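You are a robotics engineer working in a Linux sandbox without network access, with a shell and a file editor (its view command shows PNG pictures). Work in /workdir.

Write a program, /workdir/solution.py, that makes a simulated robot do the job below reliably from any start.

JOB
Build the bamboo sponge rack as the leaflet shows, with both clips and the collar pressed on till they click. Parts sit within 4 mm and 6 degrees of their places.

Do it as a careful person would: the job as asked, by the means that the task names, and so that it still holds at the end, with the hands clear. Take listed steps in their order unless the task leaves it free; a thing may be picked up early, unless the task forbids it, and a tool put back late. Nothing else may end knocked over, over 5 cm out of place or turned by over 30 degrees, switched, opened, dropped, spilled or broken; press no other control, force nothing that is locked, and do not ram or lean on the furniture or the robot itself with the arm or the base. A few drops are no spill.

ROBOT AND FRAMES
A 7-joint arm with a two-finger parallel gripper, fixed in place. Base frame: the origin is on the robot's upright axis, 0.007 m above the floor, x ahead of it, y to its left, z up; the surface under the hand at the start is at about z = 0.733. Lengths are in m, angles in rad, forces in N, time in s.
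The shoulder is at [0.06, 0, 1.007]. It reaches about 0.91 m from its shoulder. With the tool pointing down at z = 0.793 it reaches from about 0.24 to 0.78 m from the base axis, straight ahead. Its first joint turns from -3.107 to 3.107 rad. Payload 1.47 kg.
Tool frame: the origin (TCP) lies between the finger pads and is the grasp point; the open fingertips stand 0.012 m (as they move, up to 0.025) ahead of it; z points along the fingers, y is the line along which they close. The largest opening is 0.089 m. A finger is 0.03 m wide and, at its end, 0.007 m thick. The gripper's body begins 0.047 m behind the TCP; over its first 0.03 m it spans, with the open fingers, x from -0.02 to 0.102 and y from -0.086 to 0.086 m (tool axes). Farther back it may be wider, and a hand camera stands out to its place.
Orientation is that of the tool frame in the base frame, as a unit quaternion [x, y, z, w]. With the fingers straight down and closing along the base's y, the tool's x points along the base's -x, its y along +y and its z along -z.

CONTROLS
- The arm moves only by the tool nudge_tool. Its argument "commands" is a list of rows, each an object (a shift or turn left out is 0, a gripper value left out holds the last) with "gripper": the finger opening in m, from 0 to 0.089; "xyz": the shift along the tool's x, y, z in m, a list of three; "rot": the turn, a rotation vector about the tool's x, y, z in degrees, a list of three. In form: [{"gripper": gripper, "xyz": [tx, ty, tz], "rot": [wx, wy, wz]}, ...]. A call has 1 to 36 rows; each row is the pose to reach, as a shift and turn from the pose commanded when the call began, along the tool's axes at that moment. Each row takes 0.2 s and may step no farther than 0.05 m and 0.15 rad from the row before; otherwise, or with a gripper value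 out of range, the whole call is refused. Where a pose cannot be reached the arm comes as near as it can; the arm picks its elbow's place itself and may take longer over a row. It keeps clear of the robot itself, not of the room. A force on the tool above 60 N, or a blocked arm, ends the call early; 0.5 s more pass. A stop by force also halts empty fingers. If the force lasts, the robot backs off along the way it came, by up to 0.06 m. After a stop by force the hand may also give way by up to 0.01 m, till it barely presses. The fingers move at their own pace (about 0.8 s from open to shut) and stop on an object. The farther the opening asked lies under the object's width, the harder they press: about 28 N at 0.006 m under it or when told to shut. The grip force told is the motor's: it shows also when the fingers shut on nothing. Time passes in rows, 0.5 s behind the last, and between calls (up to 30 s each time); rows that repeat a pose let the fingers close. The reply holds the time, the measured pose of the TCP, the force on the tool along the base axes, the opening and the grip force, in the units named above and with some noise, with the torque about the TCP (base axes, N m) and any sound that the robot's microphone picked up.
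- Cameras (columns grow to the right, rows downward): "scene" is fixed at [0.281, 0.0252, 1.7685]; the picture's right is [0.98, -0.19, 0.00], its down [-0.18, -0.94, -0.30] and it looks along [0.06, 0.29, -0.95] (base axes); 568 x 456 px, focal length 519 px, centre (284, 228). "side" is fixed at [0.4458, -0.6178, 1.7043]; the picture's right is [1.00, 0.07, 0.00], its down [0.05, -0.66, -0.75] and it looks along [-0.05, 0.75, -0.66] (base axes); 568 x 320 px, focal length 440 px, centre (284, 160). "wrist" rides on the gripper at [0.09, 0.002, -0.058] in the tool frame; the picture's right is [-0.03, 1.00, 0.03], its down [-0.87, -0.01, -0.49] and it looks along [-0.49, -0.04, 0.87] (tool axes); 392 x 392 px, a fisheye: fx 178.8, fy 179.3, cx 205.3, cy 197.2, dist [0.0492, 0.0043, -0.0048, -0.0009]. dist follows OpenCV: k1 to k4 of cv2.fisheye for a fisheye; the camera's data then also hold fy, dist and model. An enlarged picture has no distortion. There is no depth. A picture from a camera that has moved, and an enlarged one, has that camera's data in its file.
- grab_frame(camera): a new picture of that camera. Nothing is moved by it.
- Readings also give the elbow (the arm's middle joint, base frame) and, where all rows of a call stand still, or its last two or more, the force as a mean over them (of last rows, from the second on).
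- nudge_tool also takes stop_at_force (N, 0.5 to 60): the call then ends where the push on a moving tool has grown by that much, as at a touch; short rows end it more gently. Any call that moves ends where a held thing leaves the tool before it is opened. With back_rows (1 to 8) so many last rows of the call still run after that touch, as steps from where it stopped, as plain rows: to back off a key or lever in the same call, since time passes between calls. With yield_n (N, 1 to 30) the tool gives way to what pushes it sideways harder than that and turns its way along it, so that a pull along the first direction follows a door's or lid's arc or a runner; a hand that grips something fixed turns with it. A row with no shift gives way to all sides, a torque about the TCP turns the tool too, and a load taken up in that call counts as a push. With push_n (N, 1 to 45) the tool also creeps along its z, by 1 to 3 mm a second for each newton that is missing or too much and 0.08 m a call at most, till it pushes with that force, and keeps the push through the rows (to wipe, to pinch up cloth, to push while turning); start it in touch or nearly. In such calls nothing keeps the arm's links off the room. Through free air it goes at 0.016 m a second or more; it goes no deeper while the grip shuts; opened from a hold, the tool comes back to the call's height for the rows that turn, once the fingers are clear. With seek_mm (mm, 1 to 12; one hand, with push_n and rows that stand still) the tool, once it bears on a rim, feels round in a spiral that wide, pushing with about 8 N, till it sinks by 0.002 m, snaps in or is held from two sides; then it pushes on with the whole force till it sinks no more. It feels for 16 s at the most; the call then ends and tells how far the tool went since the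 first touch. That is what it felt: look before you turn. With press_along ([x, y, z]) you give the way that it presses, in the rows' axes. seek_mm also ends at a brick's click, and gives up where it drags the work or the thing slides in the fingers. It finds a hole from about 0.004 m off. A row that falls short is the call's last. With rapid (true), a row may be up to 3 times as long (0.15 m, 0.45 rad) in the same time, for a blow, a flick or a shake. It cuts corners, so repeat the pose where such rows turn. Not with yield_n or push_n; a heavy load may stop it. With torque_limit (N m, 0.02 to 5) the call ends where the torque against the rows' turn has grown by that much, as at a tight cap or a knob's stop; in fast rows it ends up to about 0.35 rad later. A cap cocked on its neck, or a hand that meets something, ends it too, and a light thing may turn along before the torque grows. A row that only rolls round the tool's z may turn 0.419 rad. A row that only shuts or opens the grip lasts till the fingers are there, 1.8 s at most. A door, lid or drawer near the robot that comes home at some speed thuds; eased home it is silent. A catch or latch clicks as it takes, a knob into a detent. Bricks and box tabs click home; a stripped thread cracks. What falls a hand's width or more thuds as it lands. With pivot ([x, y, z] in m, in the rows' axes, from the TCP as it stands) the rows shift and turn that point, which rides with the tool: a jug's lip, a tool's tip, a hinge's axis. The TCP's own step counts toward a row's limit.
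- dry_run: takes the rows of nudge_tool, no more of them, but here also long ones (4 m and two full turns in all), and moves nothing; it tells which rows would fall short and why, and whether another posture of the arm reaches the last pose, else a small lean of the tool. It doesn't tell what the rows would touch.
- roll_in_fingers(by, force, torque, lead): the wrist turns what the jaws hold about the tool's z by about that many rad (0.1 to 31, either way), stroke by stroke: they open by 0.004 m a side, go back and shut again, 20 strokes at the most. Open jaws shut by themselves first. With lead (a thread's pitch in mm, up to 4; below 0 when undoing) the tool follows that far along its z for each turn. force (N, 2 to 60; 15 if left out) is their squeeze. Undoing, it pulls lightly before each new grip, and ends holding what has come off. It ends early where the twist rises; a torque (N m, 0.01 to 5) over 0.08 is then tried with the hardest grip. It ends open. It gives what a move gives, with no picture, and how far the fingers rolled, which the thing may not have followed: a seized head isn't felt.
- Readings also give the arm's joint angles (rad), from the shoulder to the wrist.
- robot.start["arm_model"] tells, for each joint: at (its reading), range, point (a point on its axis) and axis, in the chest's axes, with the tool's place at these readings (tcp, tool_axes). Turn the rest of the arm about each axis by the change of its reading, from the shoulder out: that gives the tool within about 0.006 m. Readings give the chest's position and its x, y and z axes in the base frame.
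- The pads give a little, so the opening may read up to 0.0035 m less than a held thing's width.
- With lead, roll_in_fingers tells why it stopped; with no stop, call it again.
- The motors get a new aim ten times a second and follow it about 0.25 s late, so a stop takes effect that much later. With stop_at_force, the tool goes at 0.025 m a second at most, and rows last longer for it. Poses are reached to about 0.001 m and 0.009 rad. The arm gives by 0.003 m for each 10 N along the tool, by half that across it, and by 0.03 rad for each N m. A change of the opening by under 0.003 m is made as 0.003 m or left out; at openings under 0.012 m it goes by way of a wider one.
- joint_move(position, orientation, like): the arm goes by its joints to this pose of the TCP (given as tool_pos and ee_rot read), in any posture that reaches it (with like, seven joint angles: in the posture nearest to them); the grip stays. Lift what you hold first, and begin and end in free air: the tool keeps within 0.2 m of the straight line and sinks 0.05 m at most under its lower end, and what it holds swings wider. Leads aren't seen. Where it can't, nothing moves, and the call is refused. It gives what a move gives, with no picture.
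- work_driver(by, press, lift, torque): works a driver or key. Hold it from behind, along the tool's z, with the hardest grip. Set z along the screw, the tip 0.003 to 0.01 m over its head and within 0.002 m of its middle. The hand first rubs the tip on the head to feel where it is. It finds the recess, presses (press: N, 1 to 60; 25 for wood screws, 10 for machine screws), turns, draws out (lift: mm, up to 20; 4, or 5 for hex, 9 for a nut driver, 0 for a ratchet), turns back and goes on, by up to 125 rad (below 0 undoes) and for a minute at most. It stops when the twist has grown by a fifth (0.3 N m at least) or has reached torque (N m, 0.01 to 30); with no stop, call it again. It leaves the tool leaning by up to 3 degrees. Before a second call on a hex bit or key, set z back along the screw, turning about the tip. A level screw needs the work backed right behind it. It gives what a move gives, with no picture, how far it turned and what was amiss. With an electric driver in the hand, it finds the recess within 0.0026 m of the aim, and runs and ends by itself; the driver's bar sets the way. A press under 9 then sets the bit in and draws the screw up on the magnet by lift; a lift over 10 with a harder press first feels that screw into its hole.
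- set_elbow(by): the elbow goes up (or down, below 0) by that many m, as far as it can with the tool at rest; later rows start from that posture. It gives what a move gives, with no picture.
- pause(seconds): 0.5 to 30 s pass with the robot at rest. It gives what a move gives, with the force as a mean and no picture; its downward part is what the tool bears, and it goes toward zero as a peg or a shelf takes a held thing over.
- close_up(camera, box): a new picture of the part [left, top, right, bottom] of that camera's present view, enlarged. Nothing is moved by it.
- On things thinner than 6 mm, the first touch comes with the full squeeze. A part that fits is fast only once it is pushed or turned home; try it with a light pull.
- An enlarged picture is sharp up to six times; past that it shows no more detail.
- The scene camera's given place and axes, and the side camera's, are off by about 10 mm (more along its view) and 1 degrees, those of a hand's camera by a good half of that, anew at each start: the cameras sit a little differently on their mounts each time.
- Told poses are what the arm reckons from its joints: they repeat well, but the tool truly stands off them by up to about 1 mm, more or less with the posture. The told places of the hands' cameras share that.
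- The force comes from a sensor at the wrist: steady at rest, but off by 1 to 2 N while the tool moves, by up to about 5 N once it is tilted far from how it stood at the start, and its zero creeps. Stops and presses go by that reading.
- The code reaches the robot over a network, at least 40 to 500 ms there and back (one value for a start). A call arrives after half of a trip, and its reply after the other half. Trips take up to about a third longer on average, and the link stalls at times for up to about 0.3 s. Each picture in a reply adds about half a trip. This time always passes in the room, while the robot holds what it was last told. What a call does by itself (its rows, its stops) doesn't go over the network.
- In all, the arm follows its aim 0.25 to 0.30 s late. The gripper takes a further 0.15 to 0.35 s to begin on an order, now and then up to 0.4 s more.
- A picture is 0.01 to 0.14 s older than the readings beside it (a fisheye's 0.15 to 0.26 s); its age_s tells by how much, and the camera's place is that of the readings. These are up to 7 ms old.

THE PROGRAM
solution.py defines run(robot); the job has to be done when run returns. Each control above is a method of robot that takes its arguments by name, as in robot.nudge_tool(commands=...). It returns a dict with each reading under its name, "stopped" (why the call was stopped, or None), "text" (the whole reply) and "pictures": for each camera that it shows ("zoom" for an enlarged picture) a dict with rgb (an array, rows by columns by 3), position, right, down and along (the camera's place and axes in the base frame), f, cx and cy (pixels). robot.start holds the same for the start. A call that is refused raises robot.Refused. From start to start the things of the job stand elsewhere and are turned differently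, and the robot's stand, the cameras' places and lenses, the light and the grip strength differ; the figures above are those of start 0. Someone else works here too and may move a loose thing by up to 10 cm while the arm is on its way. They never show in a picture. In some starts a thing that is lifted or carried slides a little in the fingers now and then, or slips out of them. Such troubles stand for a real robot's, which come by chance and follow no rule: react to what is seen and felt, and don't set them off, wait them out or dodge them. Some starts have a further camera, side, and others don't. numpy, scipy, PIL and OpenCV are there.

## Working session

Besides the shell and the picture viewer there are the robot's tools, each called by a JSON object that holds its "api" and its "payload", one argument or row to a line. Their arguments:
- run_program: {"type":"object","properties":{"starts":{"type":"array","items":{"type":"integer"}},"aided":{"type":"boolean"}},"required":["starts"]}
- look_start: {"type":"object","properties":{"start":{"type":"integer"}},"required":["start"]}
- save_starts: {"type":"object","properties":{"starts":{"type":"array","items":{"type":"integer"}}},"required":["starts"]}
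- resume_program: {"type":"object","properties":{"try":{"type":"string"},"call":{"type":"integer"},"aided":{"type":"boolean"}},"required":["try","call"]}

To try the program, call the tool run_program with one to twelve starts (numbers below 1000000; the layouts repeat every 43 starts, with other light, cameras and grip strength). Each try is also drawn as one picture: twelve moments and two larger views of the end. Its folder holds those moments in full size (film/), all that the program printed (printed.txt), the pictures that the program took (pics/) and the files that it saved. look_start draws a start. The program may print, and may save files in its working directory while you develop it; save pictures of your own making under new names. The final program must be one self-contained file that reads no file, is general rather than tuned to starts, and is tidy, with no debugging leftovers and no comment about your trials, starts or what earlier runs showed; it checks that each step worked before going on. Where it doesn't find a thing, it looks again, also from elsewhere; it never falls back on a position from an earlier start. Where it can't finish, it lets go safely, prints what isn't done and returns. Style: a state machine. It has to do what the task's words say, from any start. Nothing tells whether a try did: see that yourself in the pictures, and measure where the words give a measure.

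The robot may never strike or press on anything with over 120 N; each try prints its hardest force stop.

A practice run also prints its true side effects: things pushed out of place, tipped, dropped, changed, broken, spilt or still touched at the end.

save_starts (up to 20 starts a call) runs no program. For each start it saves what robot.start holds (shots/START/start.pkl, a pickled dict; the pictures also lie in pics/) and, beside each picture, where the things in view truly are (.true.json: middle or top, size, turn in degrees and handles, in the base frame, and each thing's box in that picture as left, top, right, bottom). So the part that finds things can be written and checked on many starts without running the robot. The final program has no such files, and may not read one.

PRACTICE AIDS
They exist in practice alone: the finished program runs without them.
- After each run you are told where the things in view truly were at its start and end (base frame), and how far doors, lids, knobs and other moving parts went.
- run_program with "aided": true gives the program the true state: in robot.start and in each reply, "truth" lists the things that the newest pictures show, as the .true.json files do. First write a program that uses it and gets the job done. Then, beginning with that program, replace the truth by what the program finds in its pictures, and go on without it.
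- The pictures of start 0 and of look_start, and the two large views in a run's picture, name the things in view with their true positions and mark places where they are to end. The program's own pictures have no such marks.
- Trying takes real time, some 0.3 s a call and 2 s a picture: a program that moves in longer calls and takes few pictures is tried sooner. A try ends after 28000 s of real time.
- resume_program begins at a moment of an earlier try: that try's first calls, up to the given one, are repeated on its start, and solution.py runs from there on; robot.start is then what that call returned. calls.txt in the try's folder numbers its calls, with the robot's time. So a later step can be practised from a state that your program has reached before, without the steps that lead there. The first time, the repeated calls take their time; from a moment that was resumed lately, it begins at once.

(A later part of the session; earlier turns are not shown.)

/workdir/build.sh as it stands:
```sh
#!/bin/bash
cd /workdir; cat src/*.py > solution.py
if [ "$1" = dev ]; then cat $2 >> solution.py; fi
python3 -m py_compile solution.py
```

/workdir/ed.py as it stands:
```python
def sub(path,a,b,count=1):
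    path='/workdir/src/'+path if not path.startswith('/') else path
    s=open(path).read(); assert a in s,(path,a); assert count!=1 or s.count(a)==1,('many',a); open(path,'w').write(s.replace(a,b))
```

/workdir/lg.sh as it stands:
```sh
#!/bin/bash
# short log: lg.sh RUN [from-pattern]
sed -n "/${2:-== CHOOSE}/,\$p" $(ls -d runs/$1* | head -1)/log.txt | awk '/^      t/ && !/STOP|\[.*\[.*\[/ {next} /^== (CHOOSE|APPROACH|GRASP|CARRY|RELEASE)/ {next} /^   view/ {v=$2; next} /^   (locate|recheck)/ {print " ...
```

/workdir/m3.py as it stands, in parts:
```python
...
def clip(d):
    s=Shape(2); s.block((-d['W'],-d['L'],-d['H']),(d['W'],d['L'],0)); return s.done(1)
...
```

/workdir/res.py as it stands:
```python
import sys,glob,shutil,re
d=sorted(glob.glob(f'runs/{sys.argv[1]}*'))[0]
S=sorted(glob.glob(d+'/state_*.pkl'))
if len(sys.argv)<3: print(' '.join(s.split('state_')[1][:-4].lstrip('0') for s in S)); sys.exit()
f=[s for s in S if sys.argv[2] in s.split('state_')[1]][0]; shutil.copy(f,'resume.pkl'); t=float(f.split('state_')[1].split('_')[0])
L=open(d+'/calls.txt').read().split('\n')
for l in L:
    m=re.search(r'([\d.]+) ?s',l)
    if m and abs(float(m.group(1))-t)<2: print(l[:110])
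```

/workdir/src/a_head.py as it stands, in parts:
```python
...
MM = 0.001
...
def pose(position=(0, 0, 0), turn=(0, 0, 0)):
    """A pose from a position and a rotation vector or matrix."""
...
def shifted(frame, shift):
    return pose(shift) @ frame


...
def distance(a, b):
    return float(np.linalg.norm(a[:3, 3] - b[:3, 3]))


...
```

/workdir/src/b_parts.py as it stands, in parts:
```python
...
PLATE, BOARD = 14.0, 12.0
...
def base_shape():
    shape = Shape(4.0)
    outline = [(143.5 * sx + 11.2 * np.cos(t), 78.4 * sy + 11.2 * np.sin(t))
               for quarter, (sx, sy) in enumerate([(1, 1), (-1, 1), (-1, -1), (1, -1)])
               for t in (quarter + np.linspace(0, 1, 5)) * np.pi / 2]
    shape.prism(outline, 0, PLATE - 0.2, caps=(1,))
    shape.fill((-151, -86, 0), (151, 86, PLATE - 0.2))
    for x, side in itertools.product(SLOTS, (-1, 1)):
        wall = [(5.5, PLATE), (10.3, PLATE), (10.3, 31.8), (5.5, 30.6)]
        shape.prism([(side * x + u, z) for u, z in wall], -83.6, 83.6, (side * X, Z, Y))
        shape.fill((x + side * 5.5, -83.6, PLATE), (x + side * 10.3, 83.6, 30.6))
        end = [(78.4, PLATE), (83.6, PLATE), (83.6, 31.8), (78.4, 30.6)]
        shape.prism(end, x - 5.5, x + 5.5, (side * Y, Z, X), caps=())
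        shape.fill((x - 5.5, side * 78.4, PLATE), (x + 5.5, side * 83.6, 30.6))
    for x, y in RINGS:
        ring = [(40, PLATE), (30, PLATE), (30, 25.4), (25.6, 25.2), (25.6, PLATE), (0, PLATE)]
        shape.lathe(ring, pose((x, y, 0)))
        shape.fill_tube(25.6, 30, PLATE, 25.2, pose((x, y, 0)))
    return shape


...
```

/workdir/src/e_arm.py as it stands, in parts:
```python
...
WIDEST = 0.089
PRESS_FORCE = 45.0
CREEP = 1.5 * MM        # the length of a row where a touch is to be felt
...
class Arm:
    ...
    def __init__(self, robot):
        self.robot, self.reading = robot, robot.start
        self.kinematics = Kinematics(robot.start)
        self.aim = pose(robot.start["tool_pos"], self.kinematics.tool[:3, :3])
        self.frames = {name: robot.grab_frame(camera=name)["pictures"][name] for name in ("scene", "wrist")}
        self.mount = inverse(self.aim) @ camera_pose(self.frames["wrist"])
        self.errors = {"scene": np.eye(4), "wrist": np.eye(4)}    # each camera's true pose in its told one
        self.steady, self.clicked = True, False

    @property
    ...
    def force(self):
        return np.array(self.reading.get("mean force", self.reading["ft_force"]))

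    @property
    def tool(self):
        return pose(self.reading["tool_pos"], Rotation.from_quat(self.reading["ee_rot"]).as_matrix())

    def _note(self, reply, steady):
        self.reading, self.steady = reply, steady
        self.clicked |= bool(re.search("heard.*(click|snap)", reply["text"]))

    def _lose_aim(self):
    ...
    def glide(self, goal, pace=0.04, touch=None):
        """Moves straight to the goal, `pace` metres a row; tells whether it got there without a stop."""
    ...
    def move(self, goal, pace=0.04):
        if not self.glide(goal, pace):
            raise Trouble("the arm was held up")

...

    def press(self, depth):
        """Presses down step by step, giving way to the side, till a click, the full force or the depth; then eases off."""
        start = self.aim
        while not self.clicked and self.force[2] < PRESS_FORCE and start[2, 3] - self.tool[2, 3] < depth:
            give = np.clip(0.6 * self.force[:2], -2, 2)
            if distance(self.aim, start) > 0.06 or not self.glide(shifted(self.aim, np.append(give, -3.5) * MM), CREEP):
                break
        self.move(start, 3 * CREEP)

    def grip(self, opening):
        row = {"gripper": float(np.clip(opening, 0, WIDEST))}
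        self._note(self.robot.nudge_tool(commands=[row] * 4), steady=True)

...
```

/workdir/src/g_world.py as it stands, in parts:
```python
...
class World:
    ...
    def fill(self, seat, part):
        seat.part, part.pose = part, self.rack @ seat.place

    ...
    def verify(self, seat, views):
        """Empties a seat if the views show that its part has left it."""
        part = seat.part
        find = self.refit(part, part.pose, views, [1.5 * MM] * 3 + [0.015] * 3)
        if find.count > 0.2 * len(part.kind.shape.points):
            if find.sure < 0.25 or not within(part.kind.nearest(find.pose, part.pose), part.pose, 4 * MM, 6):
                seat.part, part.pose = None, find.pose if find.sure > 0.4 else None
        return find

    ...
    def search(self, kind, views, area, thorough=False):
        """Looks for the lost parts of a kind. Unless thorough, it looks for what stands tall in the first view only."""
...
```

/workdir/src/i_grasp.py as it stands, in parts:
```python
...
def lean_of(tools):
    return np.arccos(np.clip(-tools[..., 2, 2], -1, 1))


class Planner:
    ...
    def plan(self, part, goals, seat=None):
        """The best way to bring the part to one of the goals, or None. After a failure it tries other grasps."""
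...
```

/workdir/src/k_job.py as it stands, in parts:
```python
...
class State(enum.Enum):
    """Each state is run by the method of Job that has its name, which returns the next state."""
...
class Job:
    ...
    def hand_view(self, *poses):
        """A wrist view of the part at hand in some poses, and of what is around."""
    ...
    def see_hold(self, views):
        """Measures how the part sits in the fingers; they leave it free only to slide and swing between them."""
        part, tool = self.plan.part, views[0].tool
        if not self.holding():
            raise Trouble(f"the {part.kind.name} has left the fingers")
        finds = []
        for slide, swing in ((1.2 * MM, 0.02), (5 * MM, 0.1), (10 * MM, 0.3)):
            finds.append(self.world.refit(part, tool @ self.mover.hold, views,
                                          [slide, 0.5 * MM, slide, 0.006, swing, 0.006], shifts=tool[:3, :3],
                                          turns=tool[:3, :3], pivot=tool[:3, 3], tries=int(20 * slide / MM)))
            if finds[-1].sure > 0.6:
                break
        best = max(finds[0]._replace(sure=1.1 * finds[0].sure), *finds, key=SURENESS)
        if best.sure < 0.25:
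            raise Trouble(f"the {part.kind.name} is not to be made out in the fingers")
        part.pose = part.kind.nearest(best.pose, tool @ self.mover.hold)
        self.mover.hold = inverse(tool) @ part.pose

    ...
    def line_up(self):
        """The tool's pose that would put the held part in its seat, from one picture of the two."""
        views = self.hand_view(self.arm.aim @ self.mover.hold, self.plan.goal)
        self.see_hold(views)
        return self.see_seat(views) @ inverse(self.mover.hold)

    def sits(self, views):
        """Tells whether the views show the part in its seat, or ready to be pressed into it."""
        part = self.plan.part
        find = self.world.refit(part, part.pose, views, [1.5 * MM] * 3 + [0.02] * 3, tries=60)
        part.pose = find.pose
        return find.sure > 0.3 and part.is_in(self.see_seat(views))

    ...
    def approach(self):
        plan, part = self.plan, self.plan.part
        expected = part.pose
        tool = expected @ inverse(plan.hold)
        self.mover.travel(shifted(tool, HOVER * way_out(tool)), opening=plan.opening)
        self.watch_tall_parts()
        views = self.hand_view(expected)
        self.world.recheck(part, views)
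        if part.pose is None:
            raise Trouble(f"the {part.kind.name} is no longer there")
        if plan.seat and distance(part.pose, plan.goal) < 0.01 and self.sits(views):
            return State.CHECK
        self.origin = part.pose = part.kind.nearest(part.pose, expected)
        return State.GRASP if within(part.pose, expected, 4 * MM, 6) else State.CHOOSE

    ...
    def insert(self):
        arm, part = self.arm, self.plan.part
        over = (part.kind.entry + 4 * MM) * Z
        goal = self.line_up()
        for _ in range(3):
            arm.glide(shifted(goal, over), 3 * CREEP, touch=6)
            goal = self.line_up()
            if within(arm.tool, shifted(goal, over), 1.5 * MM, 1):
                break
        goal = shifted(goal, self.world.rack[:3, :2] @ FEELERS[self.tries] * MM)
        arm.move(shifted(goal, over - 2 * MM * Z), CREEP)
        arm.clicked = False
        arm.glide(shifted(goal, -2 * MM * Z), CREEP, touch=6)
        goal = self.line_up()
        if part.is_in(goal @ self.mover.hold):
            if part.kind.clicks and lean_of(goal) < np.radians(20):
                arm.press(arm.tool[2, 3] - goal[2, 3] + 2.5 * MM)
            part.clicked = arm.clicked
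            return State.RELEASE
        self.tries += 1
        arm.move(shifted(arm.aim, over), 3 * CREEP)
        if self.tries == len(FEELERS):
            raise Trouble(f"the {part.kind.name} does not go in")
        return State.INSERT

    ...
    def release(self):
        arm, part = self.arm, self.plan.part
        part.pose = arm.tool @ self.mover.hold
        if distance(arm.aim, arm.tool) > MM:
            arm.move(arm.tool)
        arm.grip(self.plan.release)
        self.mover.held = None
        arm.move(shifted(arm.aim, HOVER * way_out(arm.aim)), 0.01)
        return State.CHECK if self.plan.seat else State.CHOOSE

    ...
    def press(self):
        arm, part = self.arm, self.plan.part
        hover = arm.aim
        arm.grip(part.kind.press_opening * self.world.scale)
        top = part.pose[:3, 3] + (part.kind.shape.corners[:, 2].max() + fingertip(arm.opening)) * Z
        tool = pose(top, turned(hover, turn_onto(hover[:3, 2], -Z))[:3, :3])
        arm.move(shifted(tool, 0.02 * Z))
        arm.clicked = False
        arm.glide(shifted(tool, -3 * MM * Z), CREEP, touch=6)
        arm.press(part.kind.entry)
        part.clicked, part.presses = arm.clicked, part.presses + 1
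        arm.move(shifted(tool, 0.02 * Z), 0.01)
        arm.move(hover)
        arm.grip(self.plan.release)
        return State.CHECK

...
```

View /tmp/m.png

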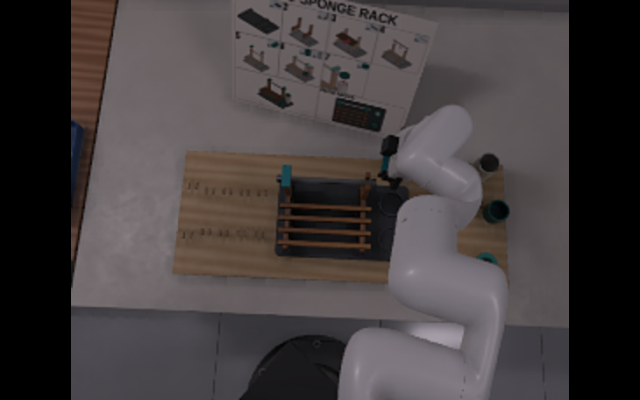

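```bash
cd /workdir && python3 - <<'E'
from ed import sub
sub('b_parts.py','''    shape.fill((-151, -86, 0), (151, 86, PLATE - 0.2))
''','''    shape.fill((-151, -86, 0), (151, 86, PLATE - 0.2))
    for side in (-1, 1):
        shape.fill((-147, side * 86, 0), (147, side * 89.6, PLATE - 0.2))
        shape.fill((side * 151, -82, 0), (side * 154.7, 82, PLATE - 0.2))
''')
sub('e_arm.py','''        self.clicked |= bool(re.search("heard.*(click|snap)", reply["text"]))
''','''        for sound in re.findall("click|snap|pop", " ".join(re.findall("heard.*", reply["text"]))):
            self.clicked = sound != "pop"
''')
sub('e_arm.py','''        """Presses down step by step, giving way to the side, till a click, the full force or the depth; then eases off."""
''','''        """Presses down step by step, giving way to the side, till a click, the full force or the depth.

        It ends with a light push, so that fingers which then open do not draw the part off again.
        """
''')
sub('e_arm.py','''        self.move(start, 3 * CREEP)
''','''        self.move(pose(self.tool[:3, 3] - 5 * MM * Z, start[:3, :3]), 3 * CREEP)
''')
sub('k_job.py','''            part.clicked = arm.clicked
            return State.RELEASE''','''            return State.RELEASE''')
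sub('k_job.py','''        if distance(arm.aim, arm.tool) > MM:
            arm.move(arm.tool)''','''        if distance(arm.aim, arm.tool) > MM and not arm.clicked:
            arm.move(arm.tool)''')
sub('k_job.py','''        part = self.plan.part
        if not self.sits(self.hand_view(part.pose)):''','''        part = self.plan.part
        part.clicked = self.arm.clicked
        if not self.sits(self.hand_view(part.pose)):''')
sub('k_job.py','''        arm.move(shifted(goal, over - 2 * MM * Z), CREEP)
        arm.clicked = False
''','''        arm.move(shifted(goal, over - 2 * MM * Z), CREEP)
''')
sub('k_job.py','''        arm.move(shifted(tool, 0.02 * Z))
        arm.clicked = False
''','''        arm.move(shifted(tool, 0.02 * Z))
''')
sub('k_job.py','''        part.clicked, part.presses = arm.clicked, part.presses + 1
''','''        part.presses += 1
''')
sub('k_job.py','''        if plan.seat and distance(part.pose, plan.goal) < 0.01 and self.sits(views):
            return State.CHECK
''','''        seated = plan.seat and distance(part.pose, plan.goal) < 0.01 and self.sits(views)
        self.arm.clicked = part.clicked = bool(seated) and part.clicked
        if seated:
            return State.CHECK
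''')
sub('g_world.py','part.pose), part.pose, 4 * MM, 6):','part.pose), part.pose, 6 * MM, 6):')
E
echo 8 > MAXTROUBLE; ./build.sh dev dev_log.py; python3 res.py 017 516.4_INSERT
```

```text
351 514.9 s joint_move
352 516.4 s joint_move
353 517.6 s pause
354 517.8 s close_up
```

{"api": "resume_program", "payload": {
  "try": "017_start1",
  "call": 352
}}

```text
start 1: the program ran to its end; ended at 810 s after 213 calls; force stops 0; side effects: none; picture: runs/018_start1/film.png
truly, at the start (base frame, m): end panel middle [0.604, 0.201, 0.813], turned 130.0 degrees; end panel middle [0.635, 0.164, 0.813], turned 130.0 degrees; slat middle [0.325, 0.459, 0.756], turned -140.0 degrees; slat middle [0.49, 0.45, 0.756], turned 132.0 degrees; slat middle [0.273, 0.521, 0.756], turned 18.0 degrees; slat middle [0.151, 0.6, 0.745], turned -155.0 degrees; cloth rail middle [0.221, 0.584, 0.754], turned -140.0 degrees; brush holder middle [0.734, 0.152, 0.791], turned 58.0 degrees; scourer holder middle [0.686, 0.064, 0.766], turned 80.0 degrees; rail clip middle [0.593, 0.317, 0.753], turned -60.0 degrees; rail clip middle [0.547, 0.069, 0.753], turned 169.0 degrees; brush collar middle [0.581, 0.007, 0.754], turned 123.0 degrees; rack base middle [0.439, 0.308, 0.761], turned -50.0 degrees; rack parts board middle [0.446, 0.314, 0.748], turned -50.0 degrees
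truly, at the end (base frame, m): end panel middle [0.466, 0.277, 0.827], turned -50.0 degrees; end panel middle [0.36, 0.403, 0.827], turned -50.0 degrees; slat middle [0.364, 0.299, 0.803], turned 130.0 degrees; slat middle [0.385, 0.316, 0.803], turned 130.0 degrees; slat middle [0.406, 0.334, 0.803], turned -50.0 degrees; slat middle [0.426, 0.351, 0.803], turned 130.0 degrees; cloth rail middle [0.456, 0.377, 0.88], turned 130.0 degrees; brush holder middle [0.541, 0.252, 0.805], turned 100.0 degrees; scourer holder middle [0.477, 0.199, 0.779], turned 29.0 degrees; rail clip middle [0.509, 0.314, 0.895], turned -50.0 degrees; rail clip middle [0.403, 0.439, 0.895], turned 130.0 degrees; brush collar middle [0.541, 0.252, 0.852], turned 129.0 degrees
Could not go over the part and look at it: the scourer holder is no longer there.
Not sure: a rail clip is in its place, but was not heard to click.
real 374 troubles 1 open 0
```

```bash
cd /workdir && sed 's/  */ /g' runs/018_start1/log.txt | cut -c1-150 | sed -n 12,32p; ./lg.sh 018; grep -n -B12 -A12 "heard" runs/018_start1/log.txt | tail -32 | sed 's/  */ /g' | cut -c1-150
```

```text
 view 3 wrist (392, 392)
 hold sure [0.68] n 87 change [-0.1 -0. 0. ][0.1 0.2 0. ]
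 locate sure 0.49 n 584 off [ 0.9 0.9 -0.1][-0.1 0.1 0.1] part-seat [0.1 0.9 6.6][ 0.1 -0.4 -0.2]
 t 527.3 at [ 47.3 58.2 188.2] F [-0.1 -0.5 -1. ] w 45.2 
== INSERT real 95 sim 527.3
 view 4 wrist (392, 392)
 hold sure [0.67] n 87 change [-0. 0.1 0.1][ 0.1 -0.1 0. ]
 locate sure 0.47 n 614 off [ 0.8 0.9 -0.2][-0.2 0.1 0.1] part-seat [-0.1 0.3 18.5][ 0.3 -0.2 -0.2]
 t 529.3 at [ 47.3 58.2 181.1] F [-0.2 -0.6 -0.8] w 45.2 
 view 5 wrist (392, 392)
 hold sure [0.67] n 87 change [ 0.1 -0. -0.1][0. 0.1 0. ]
 locate sure 0.44 n 637 off [ 0.5 1. -0.6][-0.2 -0. 0.2] part-seat [ 0.5 0.7 12.1][ 0.3 -0.3 -0.3]
 t 531.2 at [ 47.5 58.5 179.2] F [ 0.2 -0.3 -0.7] w 45.2 
 t 533.8 at [ 47.7 58.3 171.9] F [-1. -1. 0.4] w 45.2 STOP stopped in row 9: touch 
 t 535.0 at [ 47.7 58.5 171.9] F [-1. -1.2 -0.2] w 45.2 
 view 6 wrist (392, 392)
 hold sure [0.66] n 87 change [-0.1 -0. 0.1][0.1 0. 0. ]
 locate sure 0.42 n 571 off [ 1. 1.1 -0.1][-0.1 0.2 0.1] part-seat [-0.1 0.5 2.4][ 0.2 -0. 0.2]
 t 537.2 at [ 48.4 58.1 171.6] F [-1.4 -1.4 5.1] w 45.2 
 t 539.0 at [ 49.1 57.8 171.5] F [-2.1 -2.1 9.4] w 45.2 
 t 540.7 at [ 49. 57.5 171.3] F [-0.9 -0.8 13.4] w 45.2 
 PLAN scourer holder seat 9 cost 0.1 from [346.3 34. 19.6] to [108.5 -41.5 33.8] w 48 open 64/64 lean [0.3 0.1] tcp [-0. 0. 18.6]
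 follow brush holder sure 0.50 n 301 at [309.8 125.8 45.] up [-0. -0. 1.] real 158
v10 recheck brush holder sure 0.50 n 301 moved [0.2 -0.2 -0.3][-0.4 -0. 0.]
 follow scourer holder sure 0.00 n 173 at [347.8 35.3 16.9] up [-0.1 -0. 1.] real 159
v11 recheck scourer holder sure 0.00 n 173 moved [1.5 1.3 -2.7][4.3 1.9 0.]
 TROUBLE
== RECOVER real 159 sim 583.5
== SURVEY real 160 sim 587.3
v15 recheck brush holder sure 0.75 n 438 moved [-0.4 0.2 0.9][0.4 -0.3 0.]
v15 recheck brush collar sure 0.75 n 372 moved [0.1 -0. -0.1][0. -0. 0.]
 verify end panel sure 0.60 n 475 off [-0.1 -0.6 0.4][-0.2 0.5 0.2]
 verify end panel sure 0.69 n 272 off [0.1 0.2 0.1][-0.2 0.1 0.1]
 verify slat sure 0.70 n 475 off [0.1 -0.1 -0.3][-0.5 0.3 0.4]
 verify slat sure 0.71 n 482 off [0.1 0.1 -0.4][0. 0.2 0.3]
 verify slat sure 0.72 n 480 off [0.2 0.1 -0.4][0.1 0.3 0.3]
 verify slat sure 0.76 n 449 off [0.5 -0.1 -0.6][-0.3 0.3 0.3]
 verify cloth rail sure 0.62 n 262 off [-0.2 0.5 -1.8][-0. -0.5 0.2]
 verify rail clip sure 0.67 n 223 off [-0.6 -0.3 0.1][0.2 0.3 0.3]
 verify rail clip sure 0.66 n 215 off [0.1 0.4 0.4][0.3 0.8 -0.1]
 follow scourer holder sure 0.79 n 304 at [289.9 68.1 20.3] up [-0. -0. 1.] real 175
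 holder [309.3 126. 45.9]T0; holder [289.9 68.1 20.3]T0; collar [321.9 -84.4 9.6]T0
 PLAN scourer holder seat 9 cost 0.7 from [289.9 68.1 20.3] to [108.5 -41.5 33.8] w 48 open 64/64 lean [15. 14.8] tcp [2.9 0.8 18.2]
v17 recheck brush holder sure 0.84 n 139 moved [-0.3 -0.4 -0.5][-0.1 0.2 -0.]
v18 recheck scourer holder sure 0.71 n 135 moved [-0.4 -0.7 -1.1][-0.1 0.1 0.]
== INSERT real 190 sim 634.1
 hold sure [0.53, 0.53, 0.53] n 165 change [-0.2 -0.1 -0.1][-0.3 -0.6 -0.1]
v19 locate sure 0.41 n 215 off [0.4 0.2 -0.][0. -0.1 0.] part-seat [-0.3 0.3 37.1][-0.4 0.4 -0.]
 hold sure [0.55, 0.55, 0.55] n 164 change [-0.1 0. 0.][-0.1 0. -0.]
v20 locate sure 0.39 n 410 off [0.3 0.3 0.1][0.1 -0.1 -0.1] part-seat [0. 0.8 16.1][-0.1 -0.2 -0.]
 t 642.2 at [105.6 -42.2 59.8] F [-1.8 -0.7 -0.6] w 48.4 STOP stopped in row 8: touch 
 hold sure [0.59, 0.59, 0.58] n 166 change [-0. 0. 0.][-0.1 -0.2 -0.]
v21 locate sure 0.39 n 617 off [0.1 0.4 0.1][0.1 -0.1 -0.1] part-seat [-0.5 0.7 8.2][-0.1 0. -0.]
== INSERT real 204 sim 645.8
 hold sure [0.55, 0.55, 0.55] n 165 change [0.2 -0. -0.1][-0.1 0.1 -0.]
v22 locate sure 0.40 n 630 off [0.1 0.3 0.1][0.1 -0. -0.1] part-seat [0.2 0.6 23.9][-0.2 -0.1 -0.]
 hold sure [0.57, 0.57, 0.57] n 165 change [-0.2 0. 0.][0.1 0.2 0.]
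v23 locate sure 0.38 n 623 off [0.5 0.2 0.1][0.1 -0.1 0.1] part-seat [-0.1 0.7 16.2][0.5 -0.1 0.]
 t 652.0 at [105.9 -42.5 60.1] F [-1.4 -0.5 -0.3] w 48.4 STOP stopped in row 7: touch 
 hold sure [0.53, 0.53, 0.53] n 165 change [0.1 -0. -0.][-0. -0.3 -0.]
v24 locate sure 0.41 n 626 off [0.2 0.3 -0.][0. -0.1 -0.] part-seat [0.4 0.4 8.4][0.4 0.2 0.]
== INSERT real 216 sim 655.7
 hold sure [0.52, 0.52, 0.52] n 166 change [-0.1 0. -0.][0. 0.4 0.]
v25 locate sure 0.40 n 633 off [0.2 0.3 -0.1][-0. -0. -0.] part-seat [0.3 0.3 24.6][0.6 -0.3 0.]
 hold sure [0.58, 0.59, 0.58] n 165 change [0. -0. -0.][0. -0.1 0.]
v26 locate sure 0.37 n 622 off [0.4 0.2 0.2][-0. 0.2 0.] part-seat [0.3 0.3 15.7][-0.2 0.1 0.]
 t 661.9 at [106.9 -41.2 61.6] F [-1.5 -0.4 -0.3] w 48.4 STOP stopped in row 7: touch 
 hold sure [0.54, 0.54, 0.54] n 166 change [-0.1 0. 0.1][0. -0.2 0.]
v27 locate sure 0.41 n 613 off [0.2 0.3 -0.][0.2 -0. -0.1] part-seat [1.5 1.6 9.9][-0.4 0.5 0.]
== INSERT real 228 sim 665.6
 hold sure [0.54, 0.54, 0.54] n 165 change [-0. -0. 0.][-0.1 0.2 -0.]
v28 locate sure 0.41 n 625 off [0.2 0.3 -0.1][0.1 -0.1 -0.1] part-seat [1.7 2. 25.8][-0.4 0.3 0.]
 hold sure [0.57, 0.57, 0.57] n 165 change [0. -0. -0.][-0. 0. -0.]
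v29 locate sure 0.38 n 624 off [0.4 0.3 -0.1][0.1 -0.1 0.] part-seat [-0.5 1. 15.8][0.1 -0.2 -0.]
 hold sure [0.54, 0.54, 0.54] n 142 change [0.2 -0. -0.][0.1 -0.3 0.]
v30 locate sure 0.40 n 619 off [0.1 0.4 0.1][0.3 -0.1 -0.1] part-seat [-0.9 0.4 -0.][-0.1 0.2 0.]
== CHECK real 243 sim 679.6
v31 locate sure 0.41 n 670 off [0.1 0.3 0.1][0.2 -0.2 -0.1] part-seat [-0.8 0.2 -0.9][-0.6 0.6 -0.]
 sits True sure 0.74
 PLAN brush holder seat 10 cost 0.1 from [309. 125.7 45.5] to [108.5 41.5 59.3] w 48 open 64/64 lean [0. 0.1] tcp [-0. 0. 39.8]
v32 recheck brush holder sure 0.63 n 217 moved [1.1 0.1 -0.2][0.1 0.3 -0.]
== INSERT real 260 sim 702.0
 hold sure [0.56, 0.56, 0.56] n 197 change [-0.3 0.1 0.3][0.1 -0.2 -0.]
v33 locate sure 0.43 n 245 off [0.9 0.5 0.][-0. 0. 0.] part-seat [-0.6 0.3 36.7][0.1 -0.1 -0.]
 hold sure [0.59, 0.58, 0.58] n 199 change [0.1 -0. -0.1][0.1 0. 0.]
v34 locate sure 0.42 n 453 off [1.1 0.4 -0.1][-0. 0.2 -0.] part-seat [0.5 0.7 16.3][0.1 -0.3 -0.]
 t 710.1 at [108.7 42.1 106.9] F [-1.1 -0.2 -1.3] w 47.3 STOP stopped in row 7: touch 
 hold sure [0.57, 0.57, 0.58] n 191 change [-0.2 0. 0.1][-0. -0.3 -0.]
v35 locate sure 0.42 n 649 off [0.8 0.5 -0.2][-0.1 0. -0.] part-seat [-0.4 0.6 8.1][0.2 0.4 -0.]
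== INSERT real 275 sim 713.7
 hold sure [0.57, 0.57, 0.57] n 204 change [0.2 0. -0.1][0.1 0.2 0.]
v36 locate sure 0.42 n 662 off [0.9 0.4 -0.1][-0.1 0. 0.] part-seat [1.1 0.4 24.6][0.3 -0.1 0.]
 hold sure [0.59, 0.59, 0.59] n 199 change [0. -0. -0.][-0. 0. -0.]
v37 locate sure 0.42 n 669 off [1.2 0.4 -0.1][0. 0.3 -0.] part-seat [0.9 0.3 16.6][0.1 -0.4 -0.]
 t 719.9 at [109.8 41.7 108.2] F [-2. 0.6 -0.2] w 47.3 STOP stopped in row 7: touch 
 hold sure [0.58, 0.58, 0.58] n 202 change [-0.2 0. 0.1][-0.1 -0.2 -0.]
v38 locate sure 0.44 n 648 off [1. 0.4 -0.1][-0.1 0.1 0.] part-seat [0.3 0.5 8.9][0.2 0.2 -0.]
== INSERT real 288 sim 723.5
 hold sure [0.58, 0.58, 0.58] n 202 change [0.1 -0. -0.1][0. 0.2 0.]
v39 locate sure 0.43 n 663 off [1.1 0.3 -0.1][-0.1 0.2 0.1] part-seat [1.8 -0.3 25.1][0.1 -0.3 -0.]
 hold sure [0.59, 0.58, 0.58] n 203 change [0.1 0. -0.][-0. -0. -0.]
v40 locate sure 0.42 n 672 off [1.2 0.2 -0.1][0. 0.3 0.] part-seat [1.1 0.2 16.1][0. -0.4 -0.]
 t 729.6 at [110.6 42.7 109.4] F [-1.3 -0.3 -1.] w 47.3 STOP stopped in row 6: touch 
 hold sure [0.61] n 193 change [-0.1 0. 0.][0. -0.1 -0.]
v41 locate sure 0.42 n 645 off [1. 0.4 -0.2][-0. 0.2 0.] part-seat [1.7 1.3 10.4][0.1 -0. -0.]
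== INSERT real 301 sim 733.2
 hold sure [0.59, 0.59, 0.59] n 194 change [0. -0.1 0.][0. 0. 0.]
v42 locate sure 0.42 n 660 off [0.9 0.4 -0.3][-0.1 0.1 0.1] part-seat [3. 1.2 25.9][0.2 -0.2 -0.]
 hold sure [0.58, 0.58, 0.58] n 200 change [-0. 0. -0.][-0. 0.1 0.]
v43 locate sure 0.41 n 665 off [1.2 0.4 -0.2][-0. 0.2 -0.] part-seat [0.7 0.1 16.1][0.1 -0.3 -0.]
 hold sure [0.55, 0.55, 0.55] n 168 change [-0.1 -0. 0.][0. -0.2 -0.]
v44 locate sure 0.45 n 638 off [1. 0.4 -0.1][-0.1 0.1 -0.] part-seat [-0.1 -0. -0.1][0.3 0.2 -0.]
== CHECK real 318 sim 746.9
v45 locate sure 0.50 n 633 off [0.7 0.4 -0.1][-0.1 -0.3 -0.1] part-seat [0.4 -0.2 -0.2][0.2 0.3 0.]
 sits True sure 0.78
 PLAN brush collar seat 11 cost 0.5 from [321.9 -84.4 9.6] to [108.5 41.5 106.1] w 49 open 65/65 lean [0.1 0.] tcp [-0. -0. 22.6]
v46 recheck brush collar sure 0.78 n 183 moved [0.6 -0.9 -1.1][0.1 0. 0.]
== INSERT real 336 sim 772.9
 hold sure [0.61] n 188 change [0.4 -0.1 0.4][-0.1 -0.2 -0.]
v47 locate sure 0.57 n 259 off [1.3 -0.9 -0.5][0. 0.4 -0.] part-seat [0.1 -0.5 33.2][-0. -0.4 -0.]
 hold sure [0.59, 0.59, 0.59] n 189 change [0. 0. -0.1][-0. 0.2 -0.]
v48 locate sure 0.55 n 504 off [1.2 -0.8 -0.4][0. 0.4 0.] part-seat [-0.1 -0.9 11.8][-0. 0.2 0.]
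 hold sure [0.58, 0.58, 0.58] n 174 change [0.1 -0.1 -0.1][-0. 0.1 -0.]
v49 locate sure 0.56 n 728 off [1. -0.9 0.2][-0.1 0.5 0.1] part-seat [0.1 0.3 1.][0.2 0.2 -0.]
 t 784.8 at [110.4 42. 128.9] F [-2.1 -0.5 7.8] w 48.9 ['heard: snap']
== CHECK real 359 sim 791.1
v50 locate sure 0.51 n 696 off [1.2 -0.8 -0.1][-0. 0.6 0.1] part-seat [-0. 0.8 -0.1][0.1 -0.5 -0.]
 sits True sure 0.78
== INSPECT real 360 sim 791.1
 verify end panel sure 0.69 n 413 off [-0.2 -0.8 0.5][0.2 0.4 0.]
 verify end panel sure 0.63 n 435 off [0.2 0.3 -0.2][-0.3 0.2 -0.]
 verify slat sure 0.83 n 479 off [0.1 0.1 -1.2][0.5 -0.3 0.4]
 verify slat sure 0.76 n 619 off [0.2 0.1 -0.7][0.1 -0.2 0.3]
 verify slat sure 0.80 n 616 off [0.2 0.1 -0.7][0.1 -0.1 0.3]
 verify slat sure 0.75 n 615 off [0.4 -0.1 -0.6][-0.2 -0.1 0.3]
 verify cloth rail sure 0.52 n 363 off [-0.2 0.5 -1.8][0. -0.2 0.2]
 verify rail clip sure 0.66 n 232 off [-0.7 -0.2 -1.4][1.2 0.7 0.1]
 verify rail clip sure 0.65 n 313 off [0.2 0.2 0.8][0.9 0.3 0.3]
 verify scourer holder sure 0.72 n 387 off [-0.6 0.3 0.1][0.1 -0.4 -0.]
 verify brush holder sure 0.69 n 215 off [0.4 0.5 -0.1][0.5 -0.2 0.]
 verify brush collar sure 0.63 n 396 off [0.5 0.5 -1.1][0.4 0.6 -0.]
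== FINISH real 372 sim 805.5
57- locate sure 0.49 n 629 off [ 0.7 0.9 -0.2][-0.1 -0. 0.1] part-seat [ 1.1 -0. 2.1][ 0.2 -1.7 0.2]
58- sits True sure 0.76
59-== CHOOSE real 153 sim 574.4
60- PLAN scourer holder seat 9 cost 0.1 from [346.3 34. 19.6] to [108.5 -41.5 33.8] w 48 open 64/64 lean [0.3 0.1] tcp [-0. 0. 18.6]
61-== APPROACH real 153 sim 574.4
62- t 576.7 at [ 49.7 57.6 220.4] F [-0.3 -0.4 -0.6] w 63.7 
--
296- view 47 wrist (392, 392)
297- hold sure [0.61] n 188 change [ 0.4 -0.1 0.4][-0.1 -0.2 -0. ]
298- locate sure 0.57 n 259 off [ 1.3 -0.9 -0.5][ 0. 0.4 -0. ] part-seat [ 0.1 -0.5 33.2][-0. -0.4 -0. ]
299- t 777.5 at [110.4 40.6 140.3] F [-0.7 0. -1.5] w 48.9 
300- view 48 wrist (392, 392)
301- hold sure [0.59, 0.59, 0.59] n 189 change [ 0. 0. -0.1][-0. 0.2 -0. ]
302- locate sure 0.55 n 504 off [ 1.2 -0.8 -0.4][0. 0.4 0. ] part-seat [-0.1 -0.9 11.8][-0. 0.2 0. ]
303- t 779.5 at [110.3 40.7 138.4] F [-0.5 -0.1 -1.2] w 48.9 
304- t 782.4 at [110.2 41.5 130.1] F [-1.3 0. 3.6] w 48.9 
305- view 49 wrist (392, 392)
306- hold sure [0.58, 0.58, 0.58] n 174 change [ 0.1 -0.1 -0.1][-0. 0.1 -0. ]
307- locate sure 0.56 n 728 off [ 1. -0.9 0.2][-0.1 0.5 0.1] part-seat [0.1 0.3 1. ][ 0.2 0.2 -0. ]
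308: t 784.8 at [110.4 42. 128.9] F [-2.1 -0.5 7.8] w 48.9 ['heard: snap']
309- t 786.1 at [110.9 42.7 129.1] F [-2.7 -1.1 7.5] w 48.9 
310-== RELEASE real 355 sim 786.1
311- t 788.7 at [111. 42.6 129.2] F [-0.6 -0.1 -1.2] w 64.7 
312- t 791.1 at [110.4 41.7 178.8] F [-0.7 -0.1 -1.3] w 64.7 
313-== CHECK real 359 sim 791.1
314- view 50 wrist (392, 392)
315- locate sure 0.51 n 696 off [ 1.2 -0.8 -0.1][-0. 0.6 0.1] part-seat [-0. 0.8 -0.1][ 0.1 -0.5 -0. ]
316- sits True sure 0.78
317-== CHOOSE real 360 sim 791.1
318-== INSPECT real 360 sim 791.1
319- t 792.7 at [110.6 41.5 199.8] F [-0.5 -0.4 -1.1] w 64.7 
320- t 794.6 at [ 254.3 -342.6 281.3] F [-0.9 0.7 -1.3] w 64.7 
```

View /workdir/runs/018_start1/film.png

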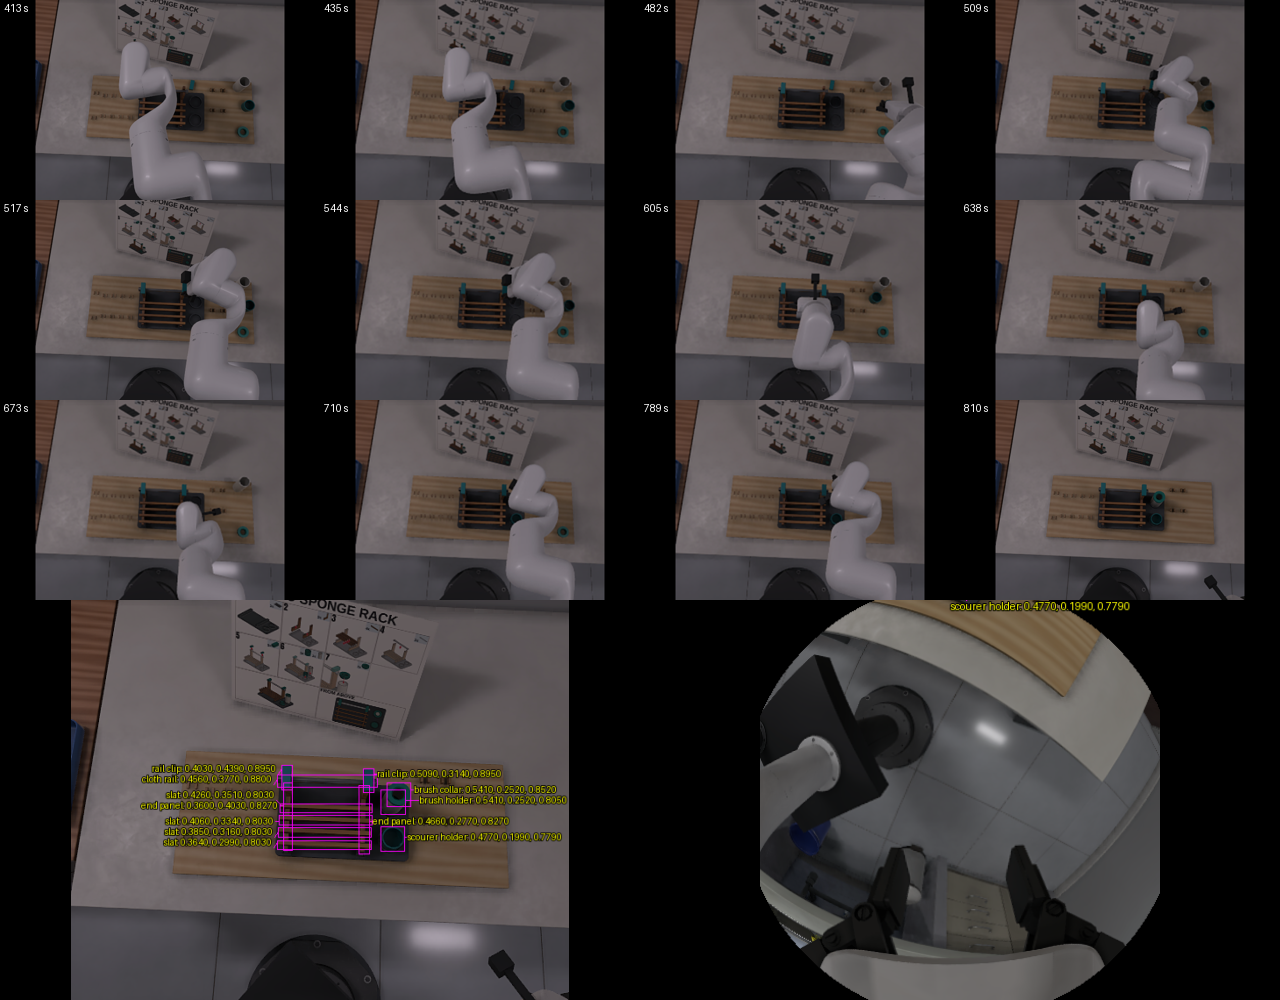

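```bash
cd /workdir && sed 's/  */ /g' runs/018_start1/log.txt | cut -c1-150 | sed -n '9,12p;32,58p'
```

```text
 t 521.7 at [ 47.1 58.6 179.1] F [-0.1 -0.2 -0.6] w 45.2 
 t 523.9 at [ 47.3 58.7 176.1] F [ 0. -0.4 -0.6] w 45.2 STOP stopped in row 7: touch 
 t 525.1 at [ 47.4 58.7 176.3] F [-0.1 -0.4 -0.6] w 45.2 
 view 3 wrist (392, 392)
 t 540.7 at [ 49. 57.5 171.3] F [-0.9 -0.8 13.4] w 45.2 
 t 542.6 at [ 49.6 57.3 171.3] F [-0.9 -0.4 17.4] w 45.2 
 t 544.4 at [ 49.6 57.4 170.6] F [-2.7 -2. 22.7] w 45.2 ['heard: snap']
 t 546.1 at [ 50.2 58.2 170.9] F [-2.6 -2.2 7.3] w 45.2 
== RELEASE real 126 sim 546.1
 t 548.9 at [ 50.1 57.8 171.1] F [-0.2 -0.2 -0.9] w 61.6 ['heard: pop']
 t 551.3 at [ 49.6 57.8 220.4] F [-0.1 -0.4 -1.3] w 61.6 
== CHECK real 130 sim 551.3
 view 7 wrist (392, 392)
 locate sure 0.45 n 605 off [1.3 1. 0.3][-0. 0.2 0. ] part-seat [0.1 0.2 2.5][ 0.2 -1.2 0.3]
 sits True sure 0.77
== PRESS real 131 sim 551.3
 t 554.0 at [ 49.5 57.9 220.3] F [-0.3 -0.4 -0.8] w 0.0 
 t 555.8 at [ 42.1 58.7 203.5] F [-0.7 -0.5 -0.8] w 0.0 
 t 560.1 at [ 42.4 58.6 182.7] F [-0.7 -0.6 2.6] w 0.0 
 t 561.8 at [ 42.7 58.8 182.5] F [-2. -1.1 8. ] w 0.0 
 t 563.6 at [ 42.7 58.6 182.4] F [-2.1 -1.4 11.7] w 0.0 
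 t 565.3 at [ 42.3 58.4 182.2] F [-0.9 -0.8 16.3] w 0.0 
 t 567.0 at [ 42. 58. 181.2] F [-0.8 -1. 19.3] w 0.0 ['heard: snap']
 t 568.8 at [ 42.2 59.1 181.4] F [-1.9 -1.8 6.8] w 0.0 
 t 570.6 at [ 42.4 57.6 203. ] F [-0.4 -0.4 -0.6] w 0.0 
 t 572.3 at [ 49.8 57.6 220.5] F [ 0. -0.5 -0.7] w 0.0 
 t 574.4 at [ 49.7 57.6 220.4] F [-0.2 -0.4 -0.8] w 60.8 
== CHECK real 152 sim 574.4
 view 8 wrist (392, 392)
 locate sure 0.49 n 629 off [ 0.7 0.9 -0.2][-0.1 -0. 0.1] part-seat [ 1.1 -0. 2.1][ 0.2 -1.7 0.2]
 sits True sure 0.76
```

```bash
cd /workdir && python3 - <<'E'
from ed import sub
import re
s=open('src/e_arm.py').read()
a=s.index('    def press(self, depth):'); b=s.index('    def grip(self')
s=s[:a]+'''    def lower(self, goal):
        """Creeps from free air toward the goal till a touch; forces count from what was felt in the air."""
        self.tare += self.force
        self.glide(goal, CREEP, touch=6)

    def press(self, level, force):
        """Presses down in steps, giving way to the side, till a click, the force or the level; then eases off."""
        start = self.aim
        while not self.clicked and self.force[2] < force and self.tool[2, 3] > level:
            give = np.clip(0.6 * self.force[:2], -2, 2)
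            if distance(self.aim, start) > 0.06 or not self.glide(shifted(self.aim, np.append(give, -3.5) * MM), CREEP):
                break
        if distance(self.aim, self.tool) > 2 * MM:
            self.move(pose(self.tool[:3, 3] - MM * Z, start[:3, :3]), 3 * CREEP)

'''+s[b:]
open('src/e_arm.py','w').write(s)
sub('e_arm.py','''        self.steady, self.clicked = True, False
''','''        self.steady, self.clicked, self.tare = True, False, np.zeros(3)
''')
sub('e_arm.py','''self.reading["ft_force"]))
''','''self.reading["ft_force"])) - self.tare
''')
sub('e_arm.py','PRESS_FORCE = 45.0','SETTLE_FORCE, PRESS_FORCE = 7.0, 45.0')
sub('k_job.py','''        arm.glide(shifted(goal, -2 * MM * Z), CREEP, touch=6)
        goal = self.line_up()
''','''        arm.lower(shifted(goal, -2 * MM * Z))
        arm.press(goal[2, 3] + MM, SETTLE_FORCE)
        goal = self.line_up()
''')
sub('k_job.py','''lean_of(goal) < np.radians(20):
                arm.press(arm.tool[2, 3] - goal[2, 3] + 2.5 * MM)''','''lean_of(goal) < np.radians(8):
                arm.press(goal[2, 3] - 2.5 * MM, PRESS_FORCE)''')
sub('k_job.py','''        arm.glide(shifted(tool, -3 * MM * Z), CREEP, touch=6)
        arm.press(part.kind.entry)
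''','''        arm.lower(shifted(tool, -3 * MM * Z))
        arm.press(tool[2, 3] - part.kind.entry, PRESS_FORCE)
''')
sub('k_job.py',"distance(arm.aim, arm.tool) > MM and not arm.clicked:","distance(arm.aim, arm.tool) > 1.5 * MM:")
sub('k_job.py',"finds[-1].sure > 0.6:","finds[-1].sure > 0.52:")
E
rm -f resume.pkl; ./build.sh dev dev_log.py
```

```text
(no output)
```

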